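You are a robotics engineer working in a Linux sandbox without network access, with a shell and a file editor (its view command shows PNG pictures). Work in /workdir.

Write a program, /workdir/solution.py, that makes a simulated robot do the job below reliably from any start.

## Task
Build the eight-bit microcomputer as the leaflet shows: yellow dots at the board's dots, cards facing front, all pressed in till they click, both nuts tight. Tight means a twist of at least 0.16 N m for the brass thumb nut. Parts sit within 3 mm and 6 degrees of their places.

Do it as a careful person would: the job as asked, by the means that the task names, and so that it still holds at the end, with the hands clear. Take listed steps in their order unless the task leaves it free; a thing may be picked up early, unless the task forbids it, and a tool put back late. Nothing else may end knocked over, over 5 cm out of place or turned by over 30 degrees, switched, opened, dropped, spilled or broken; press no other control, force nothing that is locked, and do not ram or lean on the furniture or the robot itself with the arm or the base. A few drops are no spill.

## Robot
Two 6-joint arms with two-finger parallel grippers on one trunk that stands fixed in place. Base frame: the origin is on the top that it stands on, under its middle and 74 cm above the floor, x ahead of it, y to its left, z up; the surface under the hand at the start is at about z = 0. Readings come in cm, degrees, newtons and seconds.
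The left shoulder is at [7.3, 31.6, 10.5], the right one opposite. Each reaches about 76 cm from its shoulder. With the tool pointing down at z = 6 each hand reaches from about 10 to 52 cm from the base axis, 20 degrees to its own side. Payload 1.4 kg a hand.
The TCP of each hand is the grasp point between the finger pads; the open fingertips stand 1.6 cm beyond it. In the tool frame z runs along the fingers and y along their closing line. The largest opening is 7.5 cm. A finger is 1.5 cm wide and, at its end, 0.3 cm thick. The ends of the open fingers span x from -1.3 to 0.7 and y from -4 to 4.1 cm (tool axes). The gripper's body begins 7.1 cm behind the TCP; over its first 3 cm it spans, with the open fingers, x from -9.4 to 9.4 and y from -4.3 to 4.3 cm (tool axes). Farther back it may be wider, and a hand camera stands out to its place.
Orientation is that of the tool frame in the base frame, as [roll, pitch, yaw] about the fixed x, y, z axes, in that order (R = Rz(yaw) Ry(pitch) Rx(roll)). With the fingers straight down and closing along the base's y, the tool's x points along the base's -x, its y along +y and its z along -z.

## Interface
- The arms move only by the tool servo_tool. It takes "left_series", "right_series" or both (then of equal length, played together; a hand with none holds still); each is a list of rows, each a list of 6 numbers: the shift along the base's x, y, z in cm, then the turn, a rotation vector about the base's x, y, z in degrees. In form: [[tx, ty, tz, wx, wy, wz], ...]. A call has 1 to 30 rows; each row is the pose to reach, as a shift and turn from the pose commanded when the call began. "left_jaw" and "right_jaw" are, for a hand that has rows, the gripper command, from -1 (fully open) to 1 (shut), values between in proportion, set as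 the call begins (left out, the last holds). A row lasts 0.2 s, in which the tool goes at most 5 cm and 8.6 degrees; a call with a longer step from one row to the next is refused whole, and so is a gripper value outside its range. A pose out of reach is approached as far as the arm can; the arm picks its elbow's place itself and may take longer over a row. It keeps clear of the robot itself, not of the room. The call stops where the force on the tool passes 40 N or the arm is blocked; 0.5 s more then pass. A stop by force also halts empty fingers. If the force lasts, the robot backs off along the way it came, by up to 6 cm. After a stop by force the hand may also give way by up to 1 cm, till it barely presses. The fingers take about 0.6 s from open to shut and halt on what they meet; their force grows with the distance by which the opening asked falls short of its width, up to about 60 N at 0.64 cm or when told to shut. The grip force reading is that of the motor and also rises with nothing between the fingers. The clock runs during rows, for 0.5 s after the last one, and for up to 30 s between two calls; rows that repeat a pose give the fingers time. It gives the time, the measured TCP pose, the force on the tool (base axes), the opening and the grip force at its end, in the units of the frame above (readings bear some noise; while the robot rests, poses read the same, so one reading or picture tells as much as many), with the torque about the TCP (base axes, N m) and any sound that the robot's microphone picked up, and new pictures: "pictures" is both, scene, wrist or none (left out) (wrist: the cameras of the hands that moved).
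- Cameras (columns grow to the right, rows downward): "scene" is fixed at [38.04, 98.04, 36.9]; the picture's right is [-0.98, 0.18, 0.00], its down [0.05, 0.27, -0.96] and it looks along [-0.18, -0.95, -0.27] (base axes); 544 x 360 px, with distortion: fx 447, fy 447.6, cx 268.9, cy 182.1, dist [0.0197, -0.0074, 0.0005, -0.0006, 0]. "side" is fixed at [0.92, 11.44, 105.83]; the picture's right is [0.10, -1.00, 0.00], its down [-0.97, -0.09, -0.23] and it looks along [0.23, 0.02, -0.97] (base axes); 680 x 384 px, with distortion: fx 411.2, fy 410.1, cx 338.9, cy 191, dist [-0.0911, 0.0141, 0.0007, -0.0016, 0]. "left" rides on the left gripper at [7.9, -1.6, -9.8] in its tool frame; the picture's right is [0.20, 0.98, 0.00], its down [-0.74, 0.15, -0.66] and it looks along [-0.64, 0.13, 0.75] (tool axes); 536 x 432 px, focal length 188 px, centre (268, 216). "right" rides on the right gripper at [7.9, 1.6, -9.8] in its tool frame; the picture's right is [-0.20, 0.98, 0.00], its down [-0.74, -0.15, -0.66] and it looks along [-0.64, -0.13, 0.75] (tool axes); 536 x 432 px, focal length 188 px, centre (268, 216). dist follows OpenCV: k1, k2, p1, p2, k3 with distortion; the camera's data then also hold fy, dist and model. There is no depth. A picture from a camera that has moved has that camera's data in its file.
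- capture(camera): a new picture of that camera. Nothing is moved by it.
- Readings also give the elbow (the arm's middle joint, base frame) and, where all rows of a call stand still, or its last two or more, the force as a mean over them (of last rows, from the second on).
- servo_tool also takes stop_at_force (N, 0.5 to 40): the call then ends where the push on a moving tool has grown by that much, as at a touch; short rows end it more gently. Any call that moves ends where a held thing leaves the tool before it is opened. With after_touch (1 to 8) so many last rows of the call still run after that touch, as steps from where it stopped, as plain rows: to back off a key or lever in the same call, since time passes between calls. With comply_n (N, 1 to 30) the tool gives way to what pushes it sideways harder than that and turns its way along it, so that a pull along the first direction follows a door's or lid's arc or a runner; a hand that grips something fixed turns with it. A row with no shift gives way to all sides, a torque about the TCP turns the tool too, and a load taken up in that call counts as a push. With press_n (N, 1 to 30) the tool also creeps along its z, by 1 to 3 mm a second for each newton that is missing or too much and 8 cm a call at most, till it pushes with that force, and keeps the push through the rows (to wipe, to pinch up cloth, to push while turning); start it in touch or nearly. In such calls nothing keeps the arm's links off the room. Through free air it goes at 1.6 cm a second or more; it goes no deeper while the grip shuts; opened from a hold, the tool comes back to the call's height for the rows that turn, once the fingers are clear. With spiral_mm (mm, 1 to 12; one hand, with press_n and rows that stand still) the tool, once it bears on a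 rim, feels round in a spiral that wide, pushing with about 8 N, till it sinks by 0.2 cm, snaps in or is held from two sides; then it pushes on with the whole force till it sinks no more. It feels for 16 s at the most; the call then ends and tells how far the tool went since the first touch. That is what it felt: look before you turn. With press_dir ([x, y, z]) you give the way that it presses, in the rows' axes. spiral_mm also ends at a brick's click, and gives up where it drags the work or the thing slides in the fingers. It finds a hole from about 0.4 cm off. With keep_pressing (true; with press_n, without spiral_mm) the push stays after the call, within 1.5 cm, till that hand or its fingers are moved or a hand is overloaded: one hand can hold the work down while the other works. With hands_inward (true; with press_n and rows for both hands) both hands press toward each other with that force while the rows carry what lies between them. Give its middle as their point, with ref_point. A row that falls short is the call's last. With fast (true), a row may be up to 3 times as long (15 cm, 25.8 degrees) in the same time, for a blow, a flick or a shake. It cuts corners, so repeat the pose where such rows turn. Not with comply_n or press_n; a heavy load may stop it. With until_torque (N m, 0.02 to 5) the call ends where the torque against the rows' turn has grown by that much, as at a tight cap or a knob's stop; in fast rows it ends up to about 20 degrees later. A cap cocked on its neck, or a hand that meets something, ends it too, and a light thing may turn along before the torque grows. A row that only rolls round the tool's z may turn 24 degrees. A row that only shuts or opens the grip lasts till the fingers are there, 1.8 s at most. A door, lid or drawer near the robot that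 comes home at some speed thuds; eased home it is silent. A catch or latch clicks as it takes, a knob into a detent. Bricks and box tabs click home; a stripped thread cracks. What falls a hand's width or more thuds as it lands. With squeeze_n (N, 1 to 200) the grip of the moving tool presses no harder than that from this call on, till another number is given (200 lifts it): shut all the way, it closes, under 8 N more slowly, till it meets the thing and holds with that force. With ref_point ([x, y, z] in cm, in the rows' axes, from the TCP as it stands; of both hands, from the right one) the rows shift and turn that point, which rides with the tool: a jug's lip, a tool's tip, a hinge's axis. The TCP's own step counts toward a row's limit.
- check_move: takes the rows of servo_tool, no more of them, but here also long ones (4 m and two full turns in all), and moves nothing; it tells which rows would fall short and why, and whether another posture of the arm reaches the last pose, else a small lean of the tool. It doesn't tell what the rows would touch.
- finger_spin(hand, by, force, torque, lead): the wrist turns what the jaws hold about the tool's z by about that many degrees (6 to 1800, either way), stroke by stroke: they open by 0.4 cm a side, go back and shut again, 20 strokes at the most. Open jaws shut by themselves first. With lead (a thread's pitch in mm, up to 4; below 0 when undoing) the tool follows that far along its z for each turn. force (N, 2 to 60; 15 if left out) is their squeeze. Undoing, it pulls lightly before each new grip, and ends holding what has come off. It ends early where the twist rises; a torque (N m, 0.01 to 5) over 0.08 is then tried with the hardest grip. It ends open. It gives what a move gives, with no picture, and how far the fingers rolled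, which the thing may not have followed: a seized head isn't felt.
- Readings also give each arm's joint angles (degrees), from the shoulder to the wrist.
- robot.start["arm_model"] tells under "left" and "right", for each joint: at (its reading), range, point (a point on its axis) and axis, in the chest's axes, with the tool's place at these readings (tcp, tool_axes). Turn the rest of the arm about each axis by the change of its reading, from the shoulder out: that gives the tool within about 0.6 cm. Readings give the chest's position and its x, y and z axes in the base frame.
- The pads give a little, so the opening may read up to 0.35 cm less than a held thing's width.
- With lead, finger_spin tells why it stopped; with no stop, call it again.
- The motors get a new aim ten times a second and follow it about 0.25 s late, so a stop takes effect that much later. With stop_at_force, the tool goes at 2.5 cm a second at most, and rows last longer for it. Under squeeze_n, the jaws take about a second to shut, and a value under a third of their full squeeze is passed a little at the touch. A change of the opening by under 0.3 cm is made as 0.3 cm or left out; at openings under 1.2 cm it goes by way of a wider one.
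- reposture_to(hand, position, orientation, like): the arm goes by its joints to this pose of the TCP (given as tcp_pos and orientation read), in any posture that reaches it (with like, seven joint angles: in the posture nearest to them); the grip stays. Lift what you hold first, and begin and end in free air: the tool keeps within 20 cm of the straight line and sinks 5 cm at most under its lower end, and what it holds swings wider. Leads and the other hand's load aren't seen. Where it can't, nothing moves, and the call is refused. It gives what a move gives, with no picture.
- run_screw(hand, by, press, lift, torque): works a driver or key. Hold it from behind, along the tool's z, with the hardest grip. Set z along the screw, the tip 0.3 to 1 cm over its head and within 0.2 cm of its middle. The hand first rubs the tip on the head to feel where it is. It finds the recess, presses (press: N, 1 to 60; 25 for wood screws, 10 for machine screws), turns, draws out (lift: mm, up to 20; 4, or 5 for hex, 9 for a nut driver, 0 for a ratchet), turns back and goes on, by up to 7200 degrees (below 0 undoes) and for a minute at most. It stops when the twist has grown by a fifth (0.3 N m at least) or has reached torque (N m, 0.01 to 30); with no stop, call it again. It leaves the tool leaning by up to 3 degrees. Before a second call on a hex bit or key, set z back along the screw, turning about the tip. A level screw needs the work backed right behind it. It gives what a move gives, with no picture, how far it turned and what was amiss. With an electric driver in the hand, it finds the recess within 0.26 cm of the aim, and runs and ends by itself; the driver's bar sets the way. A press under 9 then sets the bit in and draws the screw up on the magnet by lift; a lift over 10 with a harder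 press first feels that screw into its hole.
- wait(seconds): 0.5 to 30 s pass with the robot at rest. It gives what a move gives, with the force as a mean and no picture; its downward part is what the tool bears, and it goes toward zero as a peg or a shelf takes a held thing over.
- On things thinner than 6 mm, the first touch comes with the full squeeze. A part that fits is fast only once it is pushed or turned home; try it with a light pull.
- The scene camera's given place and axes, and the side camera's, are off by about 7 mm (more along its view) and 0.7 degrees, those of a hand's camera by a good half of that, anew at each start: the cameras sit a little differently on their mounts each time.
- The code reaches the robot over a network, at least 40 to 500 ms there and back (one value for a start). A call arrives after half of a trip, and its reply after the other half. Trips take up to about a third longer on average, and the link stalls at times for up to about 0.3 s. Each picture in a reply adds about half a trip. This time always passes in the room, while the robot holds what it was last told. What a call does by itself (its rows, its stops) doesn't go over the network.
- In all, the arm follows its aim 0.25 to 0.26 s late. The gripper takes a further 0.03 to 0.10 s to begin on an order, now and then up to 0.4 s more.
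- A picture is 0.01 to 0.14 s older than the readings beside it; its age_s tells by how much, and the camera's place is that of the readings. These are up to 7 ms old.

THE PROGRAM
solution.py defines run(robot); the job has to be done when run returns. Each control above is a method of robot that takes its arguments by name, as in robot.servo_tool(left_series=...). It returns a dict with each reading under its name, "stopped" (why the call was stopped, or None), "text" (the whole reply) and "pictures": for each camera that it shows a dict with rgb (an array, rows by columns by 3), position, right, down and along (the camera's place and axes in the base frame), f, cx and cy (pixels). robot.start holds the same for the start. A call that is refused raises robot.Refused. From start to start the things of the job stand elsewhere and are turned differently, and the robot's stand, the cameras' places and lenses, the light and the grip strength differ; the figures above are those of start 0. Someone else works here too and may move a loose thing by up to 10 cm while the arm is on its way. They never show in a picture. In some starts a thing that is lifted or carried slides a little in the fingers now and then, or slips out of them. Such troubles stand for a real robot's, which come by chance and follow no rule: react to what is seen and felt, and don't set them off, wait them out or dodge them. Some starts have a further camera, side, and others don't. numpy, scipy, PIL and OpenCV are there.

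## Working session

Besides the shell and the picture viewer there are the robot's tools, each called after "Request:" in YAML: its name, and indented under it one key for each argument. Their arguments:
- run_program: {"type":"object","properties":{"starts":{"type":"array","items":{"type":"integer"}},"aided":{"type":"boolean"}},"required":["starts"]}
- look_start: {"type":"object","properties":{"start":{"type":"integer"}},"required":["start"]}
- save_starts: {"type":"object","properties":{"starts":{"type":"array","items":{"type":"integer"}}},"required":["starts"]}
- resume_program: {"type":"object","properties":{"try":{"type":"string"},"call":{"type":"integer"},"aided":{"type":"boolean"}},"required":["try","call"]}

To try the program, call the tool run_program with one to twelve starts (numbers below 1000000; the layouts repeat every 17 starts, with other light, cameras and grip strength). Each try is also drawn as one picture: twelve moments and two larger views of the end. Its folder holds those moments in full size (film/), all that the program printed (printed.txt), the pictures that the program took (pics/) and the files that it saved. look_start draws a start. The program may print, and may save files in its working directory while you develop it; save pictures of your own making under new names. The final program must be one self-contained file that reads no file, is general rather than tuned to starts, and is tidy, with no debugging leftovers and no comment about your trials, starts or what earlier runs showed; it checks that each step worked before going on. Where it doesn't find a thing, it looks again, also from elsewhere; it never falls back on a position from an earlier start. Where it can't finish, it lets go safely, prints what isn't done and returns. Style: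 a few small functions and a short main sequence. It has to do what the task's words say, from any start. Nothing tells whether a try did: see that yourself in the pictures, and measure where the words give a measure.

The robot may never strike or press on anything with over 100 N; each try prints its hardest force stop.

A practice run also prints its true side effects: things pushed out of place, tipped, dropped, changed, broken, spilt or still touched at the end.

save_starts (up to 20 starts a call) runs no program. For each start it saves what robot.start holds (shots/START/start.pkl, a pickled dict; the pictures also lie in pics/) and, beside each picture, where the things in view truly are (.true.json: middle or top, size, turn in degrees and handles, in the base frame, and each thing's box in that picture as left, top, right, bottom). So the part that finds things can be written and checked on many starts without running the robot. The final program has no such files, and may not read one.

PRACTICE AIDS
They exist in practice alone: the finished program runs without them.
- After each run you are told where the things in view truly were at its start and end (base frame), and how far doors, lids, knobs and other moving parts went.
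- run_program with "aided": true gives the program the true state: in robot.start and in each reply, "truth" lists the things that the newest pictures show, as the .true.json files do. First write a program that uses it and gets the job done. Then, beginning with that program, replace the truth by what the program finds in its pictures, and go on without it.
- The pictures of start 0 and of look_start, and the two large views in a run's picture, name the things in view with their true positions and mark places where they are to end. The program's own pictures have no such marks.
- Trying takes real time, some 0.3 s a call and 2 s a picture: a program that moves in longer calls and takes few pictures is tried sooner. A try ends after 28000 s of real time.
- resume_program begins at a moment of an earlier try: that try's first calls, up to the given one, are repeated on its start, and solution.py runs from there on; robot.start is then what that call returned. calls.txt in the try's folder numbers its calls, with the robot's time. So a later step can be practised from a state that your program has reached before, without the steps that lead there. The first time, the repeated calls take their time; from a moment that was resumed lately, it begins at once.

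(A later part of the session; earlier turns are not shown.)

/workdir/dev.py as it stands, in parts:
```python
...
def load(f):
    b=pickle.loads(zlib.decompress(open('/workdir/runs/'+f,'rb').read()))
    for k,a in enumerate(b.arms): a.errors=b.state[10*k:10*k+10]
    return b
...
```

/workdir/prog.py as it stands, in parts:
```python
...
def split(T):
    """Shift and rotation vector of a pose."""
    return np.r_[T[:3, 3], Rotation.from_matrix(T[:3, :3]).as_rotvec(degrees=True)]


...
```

View /tmp/m.png

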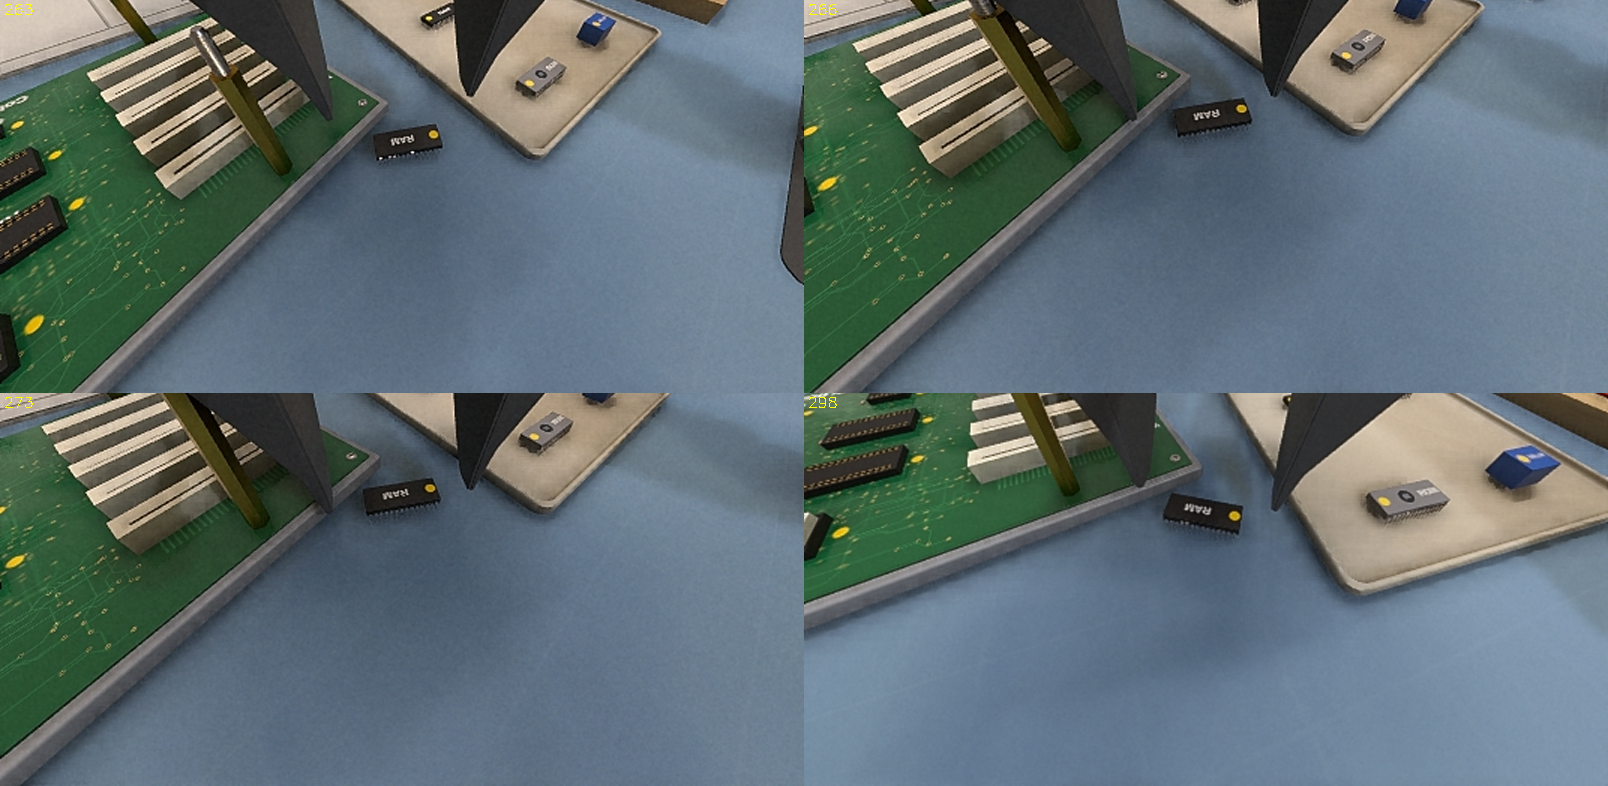

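```bash
cd /workdir; grep -n "plan processor\|SURVEYED" runs/035_start167/log.txt; sed -n 76,79p runs/035_start167/calls.txt | cut -c1-1500; ls runs/035_start167/film; awk '/FIT relay/{f=1} f' runs/035_start169/log.txt | grep -v "   settle" | cut -c1-190 | head -70
```

```text
45:[50] SURVEYED [array([ 34.83,   1.44, 100.84]), array([ 29.69, -26.07,  85.88]), array([  25.11,   30.28, -116.73]), array([  9.78,  11.95, 160.56])] [(4.2), (-4.2), (-8.4), (8.4), (0.0)]
47:[55]  plan processor right tilt 5 [ 11.08  13.57 110.11  49.32  90.15  13.17] [ 23.  -9.   0.  -0.  -0. -90.] 10.4s
74:[100]  plan processor right tilt 10 [10.04 28.97 93.35 65.19 88.3  12.55] [ 17. -12.   0.   0.   0.   0.] 5.3s
91:[131]  plan processor left tilt 5 [-76.12  43.32  67.79  63.74  92.5   13.82] None 11.3s
76 243.3 s servo_tool
77 245.4 s servo_tool
78 246.3 s reposture_to
79 248.6 s servo_tool
00_0s.png
01_47s.png
02_81s.png
03_168s.png
04_215s.png
05_308s.png
06_385s.png
07_529s.png
08_659s.png
09_908s.png
10_1070s.png
11_1193s.png
[435] FIT relay real 946 cpu 113
[436]    hindrance right [ -8.74   1.87 132.72  65.98  96.02  -8.77] 18 right hand would fall short: row 9, 10 (row 9: the arm would meet the robot's body; short by 0.9 cm and 0.0 degrees; a
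[437]  plan relay right tilt 20 [ -8.74   1.87 132.72  65.98  96.02  -8.77] None 1.8s
[439]    opening +2.8
[441]     see tray  w 0.40 q 0.51 3 [-0.13  0.1   0.13 -0.1   0.35  0.06]
[441]     see relay  w 0.18 q 0.32 [-0.04  0.02 -0.    2.02]
[442]    hindrance right [ -7.84   1.14 132.99  66.19  96.75  -9.69] 27 right hand would fall short: row 9, 10, 11 (row 9: the arm would meet the robot's body; short by 0.9 cm and 0.0 degree
[443]    hindrance right [ -7.84   1.14 132.99  66.19  96.75  -9.69] 27 right hand would fall short: row 9, 10, 11 (row 9: the arm would meet the robot's body; short by 0.9 cm and 0.0 degree
[444]  plan relay right tilt 20 [ -7.84   1.14 132.99  66.19  96.75  -9.69] None 1.4s
[445]    opening +2.8
[447]     see tray  w 0.37 q 0.41 3 [ 0.09  0.01 -0.   -0.24 -0.64  0.37]
[447]     see relay  w 0.19 q 0.30 [-0.03  0.03  0.   -5.72]
[447]  grip
[449]     see tray  w 0.37 q 0.47  [-0.04 -0.06  0.01  0.03 -0.08 -0.47]
[449]     see relay  w 0.20 q 0.29 [-0.   -0.   -0.    0.42]
[451]   !! None ["right hand out of reach, approached as far as the arm can: row 7 (row 7: the arm would meet the robot's body; short by 0.6 cm and 1.0 degrees)"]
[451] SETBACK the right arm fell short
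[451]  recover
[455]  locate
[457]     see tray  w 0.47 q 0.34 3 [ 0.01 -0.02 -0.05  0.64 -0.38  0.16]
[459]     see tray  w 0.26 q 0.33 3 [ 0.09 -0.28 -1.31 -1.34  1.29 -0.14]
[459]   found relay tray [ -3.7    9.52   0.4  177.76]
[459] FIT relay real 970 cpu 117
[460]    hindrance right [ -6.63   6.55 133.03  63.4   97.6   -5.67] inf right hand would fall short: row 7, 9, 10 (row 7: the arm would meet the robot's body; short by 0.7 cm and 0.0 degree
[461]    hindrance right [ -6.06  12.05 130.1   65.92  98.21  -4.64] 9 right hand would fall short: row 10 (row 10: the arm would meet the robot's body; short by 0.4 cm and 0.0 degrees; anot
[463]    hindrance right [ -6.06  12.05 130.1   65.92  98.21  -4.64] 9 right hand would fall short: row 10 (row 10: the arm would meet the robot's body; short by 0.4 cm and 0.0 degrees; anot
[465]  plan relay right tilt 30 [ -6.06  12.05 130.1   65.92  98.21  -4.64] [ 41. -15.   0.   0.   0.  30.] 2.7s
[467]    opening +2.8
[469]     see tray  w 0.25 q 0.27 3 [-0.21  0.3   0.88  0.99  0.13  0.75]
[469]     see relay  w 0.20 q 0.35 [-0.02  0.1   0.    2.89]
[470]  grip
[472]     see tray  w 0.24 q 0.28  [ 0.04 -0.03  0.05  0.01 -0.01 -0.03]
[472]     see relay  w 0.19 q 0.29 [-0.    0.01  0.   -1.16]
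[475]     see tray  w 0.21 q 0.25  [ 0.02 -0.01  0.07 -0.15  0.03 -0.11]
[475]     see relay  w 0.16 q 0.28 [ 0.   -0.01  0.    0.01]
[477]    grip 1.94 30.5
[478]  set_down
[483]    opening +2.8
[487]  plan relay right tilt 5 [ 27.68  26.89  92.91  60.28  86.97 -87.93] None 1.4s
[488]    opening +2.8
[490]     see relay NOT w 0.00 q 0.00 [-0.  0.  0.  0.]
[490] SETBACK the relay is not where it should be
[490]  recover
[494]  locate
[497]     see board  w 0.22 q 0.35 3 [ 0.19 -0.21  0.11 -1.3   0.81 -0.18]
[497]     see tray  w 0.18 q 0.33 3 [ 0.08 -0.23  0.47  0.36 -1.16 -0.82]
[499]     see board  w 0.26 q 0.38 3 [-0.04  0.13 -0.19  0.34 -0.59 -0.08]
[499]     see tray  w 0.29 q 0.51 3 [ 0.02  0.1  -0.07 -0.51 -0.38  0.07]
[501]     see board  w 0.23 q 0.38 3 [-0.08  0.05  0.11  0.13 -0.16  0.33]
[507]     see tray  w 0.45 q 0.60 3 [-0.14  0.03 -0.08  0.12  0.51 -0.01]
[509]     see tray  w 0.55 q 0.48 3 [ 0.07  0.04  0.1   0.31 -0.69  0.24]
[509] SETBACK in recover the relay is not to be seen
[509]  recover
[512]  locate
[514]     see board  w 0.22 q 0.35 3 [ 0.04  0.02  0.08 -0.36  0.65  0.19]
[514]     see tray  w 0.16 q 0.36 3 [ 0.19 -0.25  0.01 -0.94  0.15  0.32]
[516]     see board  w 0.27 q 0.37 3 [ 0.09  0.02 -0.26  0.27 -0.82 -0.48]
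[516]     see tray  w 0.29 q 0.52 3 [-0.06  0.12 -0.06  0.37  0.12 -0.55]
[518]     see board  w 0.24 q 0.38 3 [-0.16 -0.01  0.22  0.25  0.15  0.55]
[524]     see tray  w 0.44 q 0.64 3 [-0.2   0.09  0.01  0.31  0.45 -0.03]
[526]     see tray  w 0.55 q 0.48 3 [ 0.08  0.05  0.03  0.34 -0.39  0.21]
[526] SETBACK in recover the relay is not to be seen
[526]  recover
[529]  locate
[531]     see board  w 0.22 q 0.35 3 [ 0.03 -0.03  0.06 -0.32  0.77  0.02]
[531]     see tray  w 0.16 q 0.27 3 [-0.18 -0.45 -0.61 -1.21  1.65 -0.11]
[533]     see board  w 0.26 q 0.37 3 [ 0.15  0.   -0.25  0.01 -0.77 -0.58]
[533]     see tray  w 0.29 q 0.51 3 [ 0.23  0.28  0.59  0.42 -1.66 -0.04]
[535]     see board  w 0.23 q 0.38 3 [-0.17  0.07  0.21  0.4   0.01  0.52]
[541]     see tray  w 0.44 q 0.64 3 [-0.14  0.08  0.01  0.41  0.38  0.03]
```

```bash
cd /workdir; python show.py 035_start169 z=1.5 cols=2 raw 490 497 499 501
```

```text
(no output)
```

View /tmp/m.png

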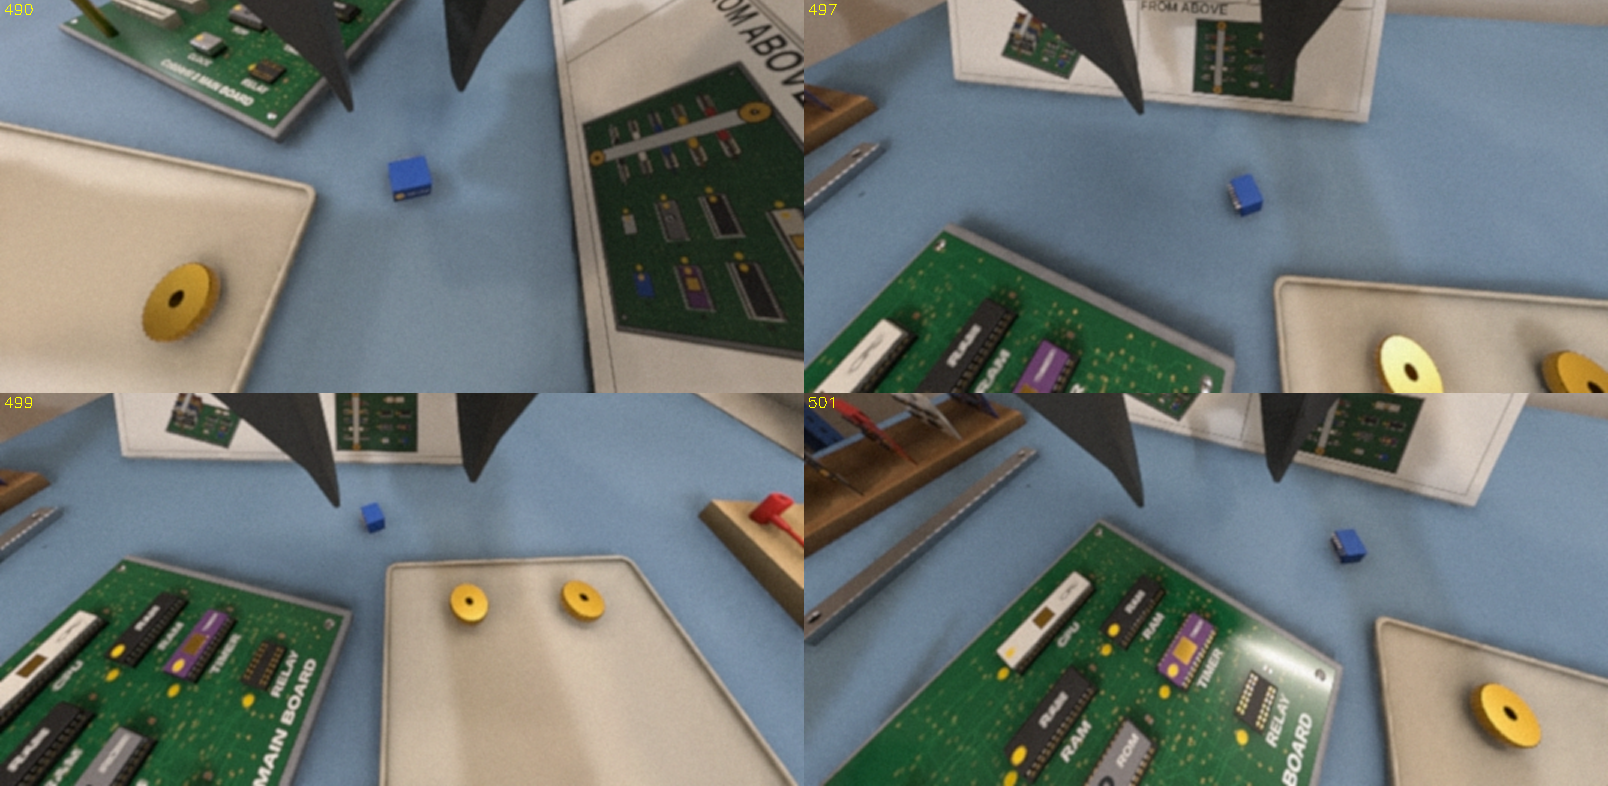

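```bash
cd /workdir; grep -n -A12 "^\[477\]" runs/035_start169/log.txt | cut -c1-200; sed -n 477,484p runs/035_start169/calls.txt; python - <<'EOF'
import pickle,numpy as np
D=pickle.load(open('/workdir/runs/035_start169/data.pkl','rb'))
for s in D['snaps']:
    if 465<s['n']<492: print(s['n'],[(t['centre'],t['foot_top_z'],t['yaw'],t['tilt']) for t in s['truth'] if 'relay' in t['name']], s['errors'].round(1))
EOF
echo; grep -h -A3 "set_down" runs/03[3-5]_*/log.txt | grep -c settle; grep -h "plan" runs/03[0345]_*/log.txt | grep -v None | awk '{print $3,$4}' | sort | uniq -c; grep -H "plan relay" runs/03[0345]_*/log.txt | grep -v None | cut -c1-160
```

```text
408:[477]    grip 1.94 30.5
409-[478]  set_down
410-[481]    settle 1 [ 0.07  0.04 -0.14] [0.1  0.25 0.2 ] bias [0. 0. 0. 0. 0. 0.]
411-[483]    opening +2.8
412-[487]  plan relay right tilt 5 [ 27.68  26.89  92.91  60.28  86.97 -87.93] None 1.4s
413-[488]    opening +2.8
414-[490]     see relay NOT w 0.00 q 0.00 [-0.  0.  0.  0.]
415-[490] SETBACK the relay is not where it should be
416-[490]  recover
417-[494]  locate
418-[497]     see board  w 0.22 q 0.35 3 [ 0.19 -0.21  0.11 -1.3   0.81 -0.18]
419-[497]     see tray  w 0.18 q 0.33 3 [ 0.08 -0.23  0.47  0.36 -1.16 -0.82]
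420-[499]     see board  w 0.26 q 0.38 3 [-0.04  0.13 -0.19  0.34 -0.59 -0.08]
477 790.0 s servo_tool
478 791.6 s servo_tool
479 797.2 s servo_tool
480 801.6 s servo_tool
481 803.8 s servo_tool
482 805.7 s servo_tool
483 807.3 s servo_tool
484 808.9 s servo_tool
469 [([17.3, -34.2, 1.3], [0.4, 2.3], -83.0, 0)] [-0.3 -1.  -0.1 -0.1 -2.  -4.6  0.7  0.7  2.3  1.2]
472 [([17.3, -34.2, 1.3], [0.4, 2.3], -83.0, 0)] [-0.3 -1.  -0.1 -0.1 -2.  -4.6  0.7  0.7  2.3  1.2]
475 [([17.3, -34.2, 1.3], [0.4, 2.3], -83.0, 0)] [-0.3 -1.  -0.1 -0.1 -2.  -4.6  0.7  0.7  2.3  1.2]
490 [([42.4, -16.8, 0.8], [0.0, 1.5], 30.0, 90)] [-0.3 -1.  -0.1 -0.1 -2.  -4.6  0.7  0.7  2.3  1.2]

42
      8 back nut
      1 bar right
      3 clock right
      2 first memory
      2 front nut
     11 processor right
      4 red card
      6 relay right
      3 second memory
      5 timer right
      9 window chip
runs/030_start118/log.txt:[491]  plan relay right tilt 30 [ -6.33  11.05 128.11  70.18  99.05  -9.23] [ 41. -18.   0.   0.   0.  30.] 3.5s
runs/033_start125/log.txt:[484]  plan relay right tilt 5 [ 36.26   2.05 125.25  58.03  88.6   24.8 ] [20.  0.  0.  0.  0. 90.] 7.4s
runs/033_start133/log.txt:[880]  plan relay right tilt 10 [  1.55  -3.45 132.29  58.9   89.88   8.76] [ 20. -12.   0.   0.   0.   0.] 5.5s
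runs/034_start142/log.txt:[582]  plan relay right tilt 5 [ 35.77   2.25 125.58  58.03  87.95  24.41] [20.  0.  0.  0.  0. 90.] 6.9s
runs/035_start159/log.txt:[573]  plan relay right tilt 5 [ 35.85   2.21 125.57  57.77  88.04  24.91] [20.  0.  0.  0.  0. 90.] 7.4s
runs/035_start169/log.txt:[465]  plan relay right tilt 30 [ -6.06  12.05 130.1   65.92  98.21  -4.64] [ 41. -15.   0.   0.   0.  30.] 2.7s
```

```bash
cd /workdir; grep -n "SURVEYED\|confirm bar" runs/035_start163/log.txt | head -4 | cut -c1-200; awk '/FIT bar/{f=1} f' runs/035_start163/log.txt | grep -v "   settle" | cut -c1-190 | head -64
```

```text
10:[39]   confirm bar ['0.51/0.82', '0.51/0.82', '0.51/0.82', '0.11/0.11', '0.51/0.82'] [32.93 32.69 -0.36  2.51 -2.97 89.17]
38:[47] SURVEYED [array([ 34.41,  15.21, -86.71]), array([ 30.92, -12.16,  94.8 ]), array([ 19.41,  44.86, -75.24]), array([32.93, 32.69, 89.21])] [(0.0), (-8.4), (8.4), (4.2), (-4.2)]
616:[781]   confirm bar ['0.03/0.21', '0.02/0.01', '0.06/0.10', '0.04/0.08', '0.04/0.06'] [22.82 38.08 -0.54 12.1  -5.4  98.82]
617:[804]   confirm bar ['0.01/0.00', '0.01/0.00', '0.01/0.00', '0.01/0.00', '0.01/0.00'] [  9.94  21.45   0.01   0.     0.03 -27.8 ]
[768] FIT bar real 1352 cpu 114
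[770]  plan bar left tilt 5 [  5.04   5.12 123.04  46.6   90.11   6.84] None 1.7s
[772]    opening +2.8
[774]     see bar NOT w 0.00 q 0.00 [ 0.  0.  0. -0.]
[774] SETBACK the bar is not where it should be
[774]  recover
[779]  locate
[779]   by_seat False [-11.56  -0.84  -7.65   0.25  -1.43 175.93]
[781]   confirm bar ['0.03/0.21', '0.02/0.01', '0.06/0.10', '0.04/0.08', '0.04/0.06'] [22.82 38.08 -0.54 12.1  -5.4  98.82]
[804]   confirm bar ['0.01/0.00', '0.01/0.00', '0.01/0.00', '0.01/0.00', '0.01/0.00'] [  9.94  21.45   0.01   0.     0.03 -27.8 ]
[807]   confirm bar ['0.08/0.04', '0.07/0.04', '0.08/0.04', '0.04/0.02', '0.08/0.03'] [   2.13   41.2    -0.29   -0.11   -0.49 -124.75]
[809]   confirm bar ['0.08/0.04', '0.06/0.04', '0.06/0.11', '0.08/0.04', '0.08/0.04'] [   1.68   39.67   -0.04    0.17   -0.43 -118.45]
[811]   confirm bar ['0.09/0.04', '0.05/0.05', '0.05/0.03', '0.06/0.04', '0.05/0.02'] [   2.12   40.87    0.34   -0.14   -0.19 -124.82]
[815]   confirm bar ['0.09/0.21', '0.06/0.13', '0.12/0.23', '0.06/0.03', '0.08/0.10'] [  19.09  -13.66   -1.08    1.23   -0.72 -179.36]
[837]   confirm bar ['0.07/0.18', '0.11/0.11', '0.07/0.20', '0.06/0.12', '0.09/0.11'] [ 51.03  14.56  -0.75  -0.56  -0.21 -25.17]
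[840]   confirm bar ['0.08/0.13', '0.15/0.14', '0.07/0.13', '0.07/0.13', '0.05/0.08'] [ 43.24 -45.8    1.72  -0.59   2.09 170.95]
[842]   confirm bar ['0.15/0.20', '0.16/0.20', '0.11/0.22', '0.11/0.15', '0.05/0.06'] [ 47.91 -52.02  -5.39  -0.27  -9.6  179.08]
[844]   confirm bar ['0.08/0.16', '0.07/0.17', '0.08/0.18', '0.12/0.24', '0.14/0.27'] [ 44.56 -47.01  -0.71   0.36   2.3  179.17]
[846]   confirm bar ['0.15/0.17', '0.11/0.12', '0.08/0.07', '0.11/0.12', '0.10/0.14'] [ 29.27 -44.73  -1.01  -0.08   0.27  68.89]
[848]   confirm bar ['0.10/0.07', '0.15/0.12', '0.07/0.11', '0.12/0.13', '0.06/0.12'] [ 21.81 -50.02  -1.6    0.16  -0.74 -10.51]
[850]   confirm bar ['0.11/0.09', '0.08/0.17', '0.14/0.13', '0.14/0.35', '0.19/0.42'] [ 22.26 -49.97  -1.37   4.11  -0.59  -0.65]
[871]   confirm bar ['0.03/0.01', '0.18/0.32', '0.10/0.17', '0.19/0.34', '0.20/0.37'] [54.89  0.78 -1.17  4.87  2.88  7.79]
[876]   confirm bar ['0.06/0.05', '0.06/0.05', '0.06/0.07', '0.10/0.18', '0.06/0.06'] [54.37  3.21 -1.38 -6.71  5.13 -5.35]
[881]   confirm bar ['0.03/0.02', '0.18/0.34', '0.06/0.10', '0.07/0.03', '0.07/0.03'] [54.8   0.82 -1.04  4.52  3.29  7.11]
[885]   confirm bar ['0.12/0.25', '0.08/0.13', '0.08/0.09', '0.09/0.15', '0.08/0.12'] [  54.07   24.9    -1.37   -6.1     3.85 -176.27]
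[888]   confirm bar ['0.08/0.13', '0.14/0.19', '0.08/0.16', '0.05/0.07', '0.08/0.05'] [  55.86  -51.78   -1.53   -2.89   12.32 -148.72]
[890]   confirm bar ['0.12/0.15', '0.05/0.08', '0.07/0.13', '0.15/0.24', '0.17/0.34'] [  50.55  -51.71  -12.1    -1.35   16.03 -173.64]
[892]   confirm bar ['0.08/0.15', '0.06/0.10', '0.08/0.13', '0.09/0.15', '0.11/0.13'] [ 47.64 -51.6   -4.88  -1.95  -5.67 179.28]
[892] FIT bar real 1545 cpu 150
[897]  plan bar right tilt 5 [ -21.52   55.36   47.46   75.27   96.72 -111.61] [ 17.   6.   0.   0.   0. 150.] 4.3s
[900]    opening +2.8
[902]     see bar  w 0.18 q 0.24 [-2.3   0.15  0.05  7.48]
[903]    hindrance right [ -20.82   65.84   27.23   84.42   96.55 -118.42] 81 every row is in reach
[903] SETBACK no arm can bring the bar to its place
[903]  recover
[908]  locate
[908]   by_seat False [ 72.69  14.93  -7.53   0.7    0.77 -88.51]
[911]   confirm bar ['0.10/0.24', '0.07/0.11', '0.14/0.34', '0.07/0.10', '0.09/0.16'] [  50.26  -51.97  -11.53    0.34   17.17 -173.44]
[913]   confirm bar ['0.12/0.27', '0.15/0.25', '0.12/0.27', '0.02/0.01', '0.05/0.11'] [  48.17  -50.9    -5.75   -0.97    1.81 -179.79]
[915]   confirm bar ['0.10/0.18', '0.08/0.14', '0.10/0.11', '0.13/0.28', '0.08/0.14'] [  50.02  -51.19  -10.51   -1.98   11.33 -175.21]
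[938]   confirm bar ['0.06/0.12', '0.16/0.38', '0.02/0.00', '0.08/0.18', '0.02/0.00'] [  19.37  -14.17   -0.84    3.97   -0.38 -176.08]
[940]   confirm bar ['0.03/0.05', '0.02/0.00', '0.03/0.04', '0.05/0.03', '0.04/0.02'] [ 20.29  -2.78   0.9   -0.1    1.57 161.25]
[943]   confirm bar ['0.12/0.12', '0.16/0.18', '0.13/0.16', '0.11/0.11', '0.11/0.09'] [ 29.21 -44.73  -0.96   0.59   0.42  69.01]
[945]   confirm bar ['0.10/0.13', '0.11/0.12', '0.14/0.12', '0.13/0.13', '0.08/0.12'] [ 21.93 -50.12  -2.65   2.04  -0.85  -9.14]
[947]   confirm bar ['0.08/0.12', '0.18/0.48', '0.15/0.12', '0.06/0.13', '0.11/0.13'] [ 22.78 -50.05  -1.49   2.47  -3.77  -0.13]
[949]   confirm bar ['0.03/0.05', '0.04/0.10', '0.03/0.12', '0.03/0.12', '0.03/0.06'] [ 51.59 -11.01  -3.63  -2.8    1.14 -42.38]
[970]   confirm bar ['0.09/0.16', '0.06/0.08', '0.07/0.12', '0.06/0.09', '0.05/0.08'] [  48.12  -51.31   -5.66   -0.83    8.92 -178.08]
[972]   confirm bar ['0.09/0.17', '0.07/0.11', '0.10/0.10', '0.08/0.13', '0.15/0.27'] [ 44.35 -47.19  -0.39   0.84   1.65 179.43]
[974]   confirm bar ['0.05/0.07', '0.17/0.25', '0.09/0.17', '0.08/0.15', '0.09/0.06'] [ 52.78 -50.19   1.37   1.75   3.61 173.54]
[976]   confirm bar ['0.06/0.12', '0.14/0.20', '0.10/0.12', '0.10/0.41', '0.06/0.12'] [ 33.45 -47.44   0.06  -1.55  -0.62  88.83]
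[978]   confirm bar ['0.05/0.06', '0.04/0.06', '0.14/0.20', '0.12/0.18', '0.09/0.13'] [ 49.98 -50.12  -0.28   0.24  -0.05 -42.88]
[998]   confirm bar ['0.18/0.18', '0.09/0.17', '0.19/0.32', '0.13/0.15', '0.06/0.08'] [  47.51  -51.65   -6.31    0.21    5.33 -178.12]
[1000]   confirm bar ['0.12/0.11', '0.08/0.11', '0.13/0.21', '0.11/0.24', '0.08/0.12'] [  56.98  -59.96   -2.77   -6.72   15.46 -152.29]
[1002]   confirm bar ['0.11/0.10', '0.12/0.25', '0.04/0.04', '0.06/0.08', '0.06/0.09'] [  56.44  -52.34   -1.73   -2.05   11.51 -155.2 ]
[1004]   confirm bar ['0.13/0.19', '0.05/0.10', '0.06/0.14', '0.13/0.10', '0.09/0.28'] [  47.54  -50.71   -4.16   -2.49    2.88 -176.03]
[1007]   confirm bar ['0.03/0.20', '0.03/0.04', '0.03/0.13', '0.03/0.05', '0.05/0.10'] [ 27.58   1.01   0.89   1.72   3.47 102.61]
[1007] SETBACK in recover the bar is not to be seen
[1007]  recover
[1010]  locate
[1010]   by_seat False [ 72.69  14.93  -7.58   0.64   0.83 -88.51]
[1013]   confirm bar ['0.15/0.18', '0.17/0.23', '0.15/0.31', '0.09/0.15', '0.08/0.05'] [ 53.78 -51.37   0.26   2.08   3.17 171.4 ]
[1015]   confirm bar ['0.11/0.22', '0.11/0.18', '0.11/0.16', '0.09/0.18', '0.13/0.11'] [ 46.97 -49.3   -0.02   0.07  -0.94 145.36]
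[1017]   confirm bar ['0.09/0.17', '0.11/0.14', '0.09/0.09', '0.08/0.14', '0.05/0.06'] [ 47.77 -51.56  -5.06  -1.42  -4.85 178.99]
[1017] FIT bar real 1728 cpu 187
```

```bash
cd /workdir; python - <<'EOF'
import pickle,numpy as np
D=pickle.load(open('/workdir/runs/035_start163/data.pkl','rb'))
last=None
for s in D['snaps']:
    b=[(t['centre'],t['yaw'],t['tilt']) for t in s['truth'] if 'bar' in t['name']]
    if b and b!=last: print(s['n'],b);last=b
print([s['n'] for s in D['snaps'] if 770<s['n']<835])
EOF
python show.py 035_start163 z=1.5 cols=2 raw 774 781 39 785
```

```text
8 [([33.2, 32.3, 0.5], -89.0, 0)]
740 [([33.3, 30.6, 0.5], -99.0, 0)]
[774, 781, 783, 785, 788, 790, 795, 798, 800, 804, 807, 809, 811, 815, 819, 821, 823, 825, 830, 832, 834]
```

View /tmp/m.png

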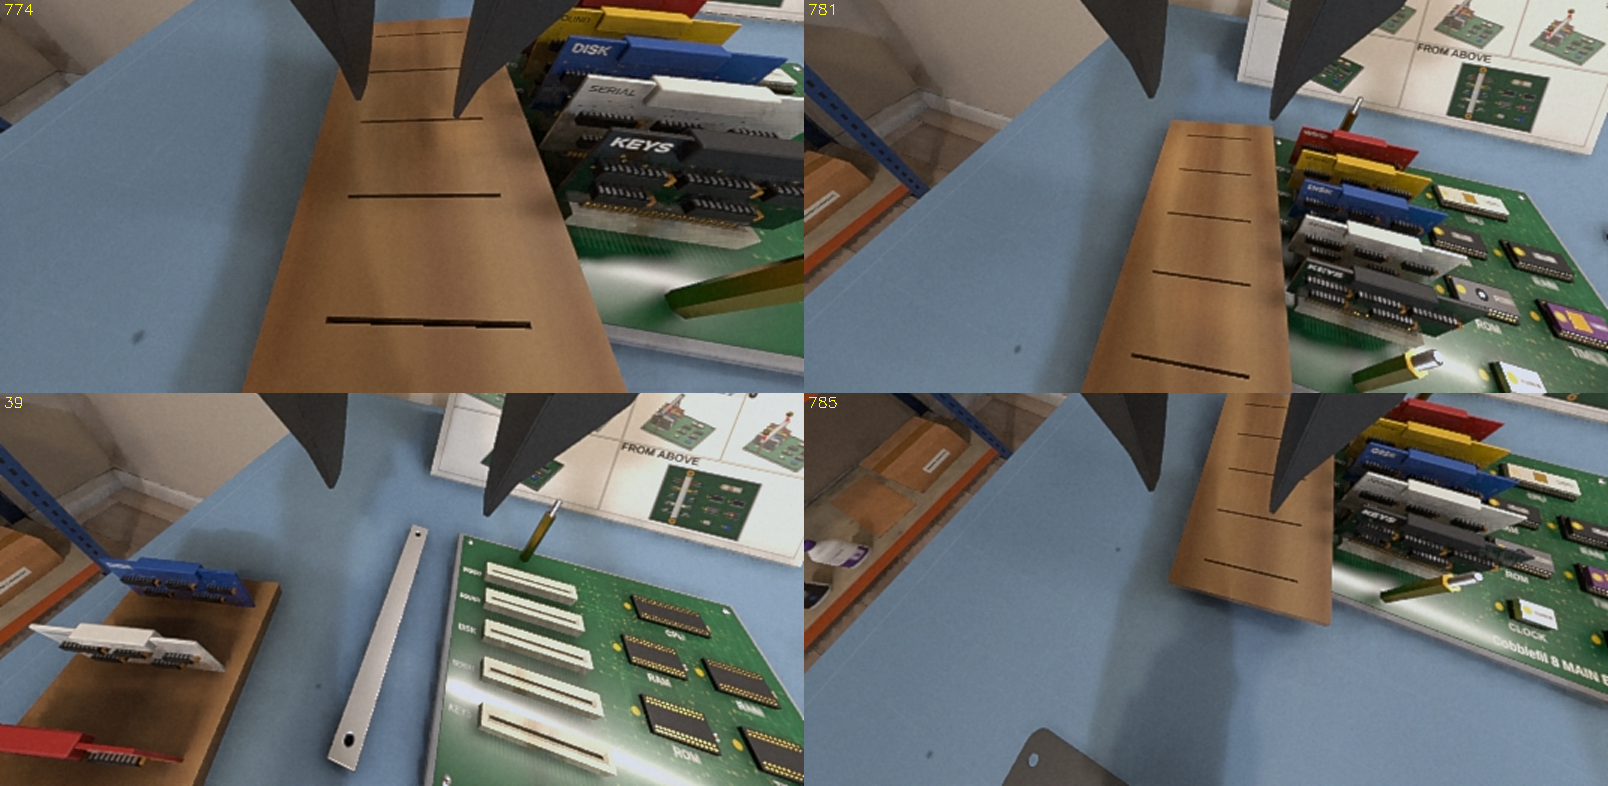

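```bash
cd /workdir; awk '/FIT black card/{f=1} f' runs/035_start163/log.txt | cut -c1-190 | head -24; sed -n 725,738p runs/035_start163/calls.txt;  python show.py 035_start163 z=1.2 cols=3 raw $(python - <<'EOF'
import pickle
D=pickle.load(open('/workdir/runs/035_start163/data.pkl','rb'))
print(*[s['n'] for s in D['snaps'] if 715<s['n']<748][-6:])
EOF
)
```

```text
[721] FIT black card real 1289 cpu 111
[723]  plan black card left tilt 5 [ 60.85 -22.29 133.25  62.44  86.29 -42.95] None 0.3s
[726]    opening +2.8
[728]     see rack  w 0.49 q 0.61 3 [ 0.21 -0.44 -0.07 -0.6  -0.66 -0.02]
[729]  grip
[731]     see rack  w 0.43 q 0.60  [-0.04  0.02 -0.02 -0.04 -0.01 -0.06]
[732]    settle 1 [-0.02 -0.07 -0.07] [-0.28 -0.02  0.04] bias [-0.27 -0.59  0.58 -0.02 -0.27 -0.42]
[733]    settle 1 [-0.03 -0.04 -0.06] [-0.39  0.07 -0.07] bias [-0.27 -0.59  0.58 -0.02 -0.27 -0.42]
[734]     see rack  w 0.41 q 0.63  [-0.05  0.02 -0.12 -0.28 -0.02  0.06]
[736]    grip 0.7 51.9
[737]  insert
[740]     see board  w 0.13 q 0.36 3 [ 0.03 -0.16  0.08 -0.43 -0.1  -0.  ]
[740]     held w 0.13 q 0.36 moved 0.00 rel [-0.26  0.4   3.03  0.  ] true [-0.26  0.33  3.1   0.    1.  ]
[740]  gauge
[745]     see board  w 0.14 q 0.39  [-0.08  0.13  0.03  0.14 -0.25  0.14]
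[745]     held w 0.14 q 0.39 moved 0.00 rel [1.23 0.27 2.35 0.04] true [1.23 0.25 2.5  0.   1.  ]
[747]    settle 2 [ 0.05 -0.05  0.01] [0.03 0.07 0.02] bias [-0.21 -0.75  0.5   0.14  0.06 -0.36]
[748]     see board  w 0.14 q 0.37  [-0.09  0.03 -0.05  0.    0.25  0.01]
[748]     held w 0.14 q 0.37 moved 0.00 rel [ 1.33  0.02  1.44 -0.03] true [1.32 0.05 1.6  0.   1.  ]
[750]    push 10 [-2.6  2.3 12.7] [ 0.01  0.04 -0.05]
[751]     see board  w 0.14 q 0.38  [-0.01 -0.   -0.07 -0.03  0.13 -0.04]
[751]     held w 0.14 q 0.38 moved 0.00 rel [ 1.23 -0.11  0.53  0.06] true [ 1.22 -0.05  0.6   0.    1.  ]
[751]   landed [1.2 0.  0.8] miss [ 0.03 -0.11 -0.27] true [ 1.22 -0.05  0.6   0.    1.  ]
[753]   height 0.27
725 1205.7 s servo_tool
726 1208.7 s servo_tool
727 1210.2 s servo_tool
728 1210.3 s capture
729 1210.6 s check_move
730 1211.8 s servo_tool
731 1211.9 s capture
732 1214.1 s servo_tool
733 1216.3 s servo_tool
734 1216.3 s capture
735 1217.6 s servo_tool
736 1219.8 s servo_tool
737 1221.3 s servo_tool
738 1226.8 s servo_tool
```

View /tmp/m.png

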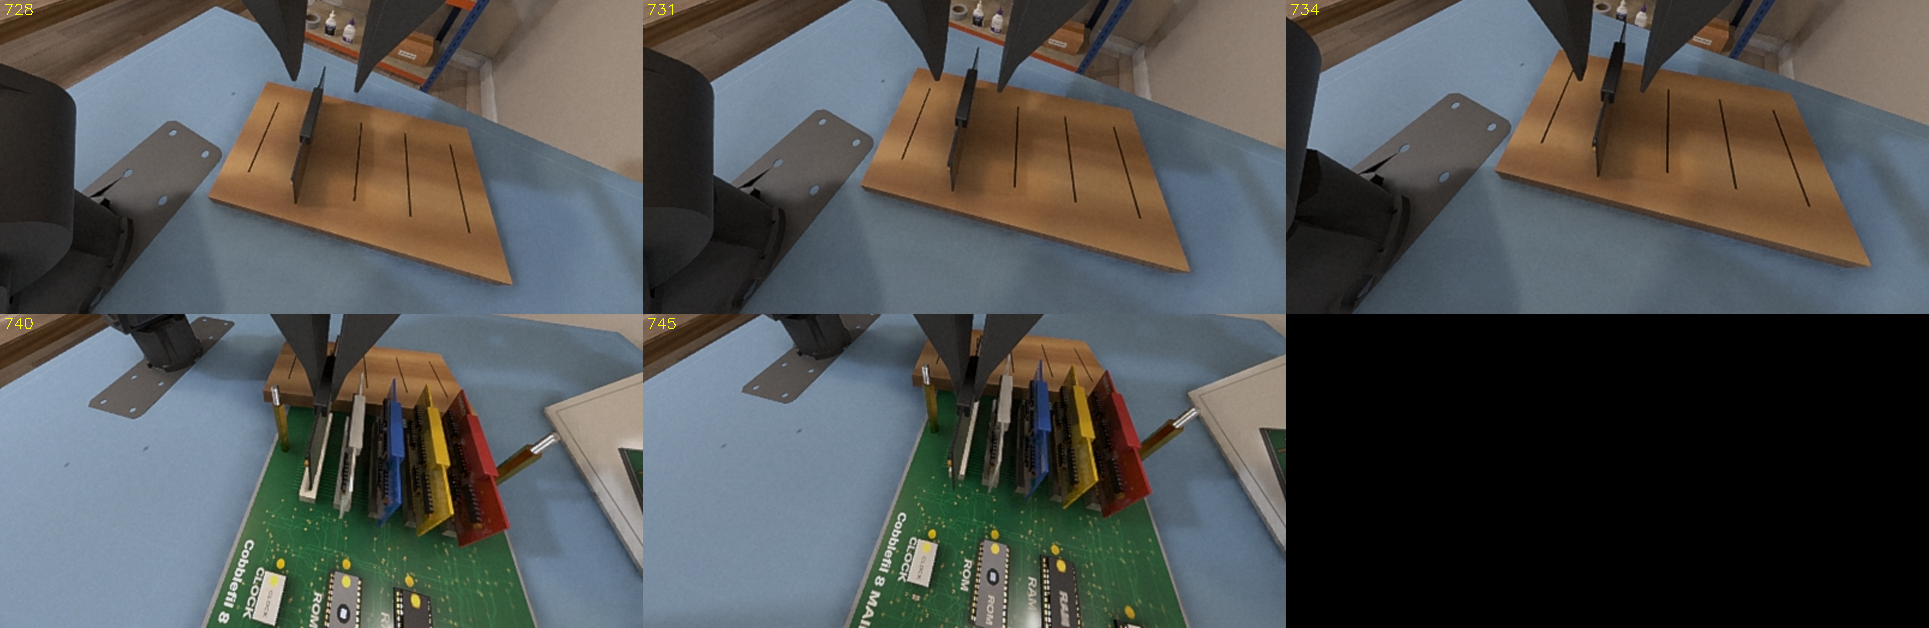

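```bash
cd /workdir; python - <<'EOF'
import glob,re,numpy as np
rows={}
for f in sorted(glob.glob('runs/03[0345]_*/log.txt')):
    cur=None;first=False;out=[]
    for l in open(f):
        m=re.search(r'FIT (\w+) card',l)
        if m and m[1]!=cur: cur=m[1];first=True
        if first and 'see rack' in l and ' 3 [' in l:
            v=np.array(l[l.rindex('[')+1:l.rindex(']')].split(),float);first=False
            rows.setdefault(cur,[]).append((np.hypot(*v[:2]),abs(v[5]),f[5:17]))
for k,r in rows.items():
    r.sort(reverse=True);print('before',k,len(r),'median %.2f'%np.median([x[0] for x in r]),[(round(float(a),1),round(float(b)),c) for a,b,c in r[:6]])
EOF
python - <<'EOF'
import glob,cv2,numpy as np
fs=sorted(glob.glob('/workdir/runs/035_*/film'))
print(cv2.imread(sorted(glob.glob(fs[0]+'/*'))[0]).shape)
ims=[]
for d in sorted(glob.glob('/workdir/runs/03[45]_*/film')):
    if any(k in d for k in('150','167','169')): continue
    g=sorted(glob.glob(d+'/*'));a,b=[cv2.imread(g[k]) for k in(0,-1)]
    im=cv2.resize(cv2.addWeighted(a,.5,b,.5,0),(380,int(380*a.shape[0]/a.shape[1])),interpolation=cv2.INTER_AREA);cv2.putText(im,d[-8:-5],(3,14),0,.5,(0,255,255),1);ims.append(im)
while len(ims)%5: ims.append(0*ims[0])
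cv2.imwrite('/tmp/m.png',np.vstack([np.hstack(ims[i:i+5]) for i in range(0,len(ims),5)]))
EOF
```

```text
before red 44 median 0.53 [(4.1, 1, '033_start127'), (2.3, 3, '035_start157'), (2.0, 2, '033_start123'), (1.3, 4, '034_start143'), (1.2, 3, '030_start117'), (1.1, 2, '033_start133')]
before yellow 44 median 0.26 [(4.2, 0, '033_start125'), (1.7, 3, '033_start132'), (1.4, 2, '034_start149'), (1.4, 2, '033_start131'), (1.1, 3, '034_start145'), (0.9, 2, '033_start128')]
before blue 44 median 0.25 [(0.8, 0, '033_start131'), (0.8, 0, '030_start114'), (0.7, 0, '034_start148'), (0.7, 0, '035_start165'), (0.6, 0, '034_start149'), (0.5, 0, '035_start163')]
before white 44 median 0.08 [(0.2, 0, '033_start120'), (0.2, 0, '033_start129'), (0.2, 0, '035_start162'), (0.2, 0, '034_start145'), (0.2, 0, '030_start117'), (0.2, 0, '030_start105')]
before black 44 median 0.21 [(0.5, 0, '035_start163'), (0.3, 0, '033_start120'), (0.3, 0, '030_start114'), (0.3, 0, '034_start149'), (0.3, 0, '033_start131'), (0.3, 0, '033_start129')]
(400, 640, 3)
```

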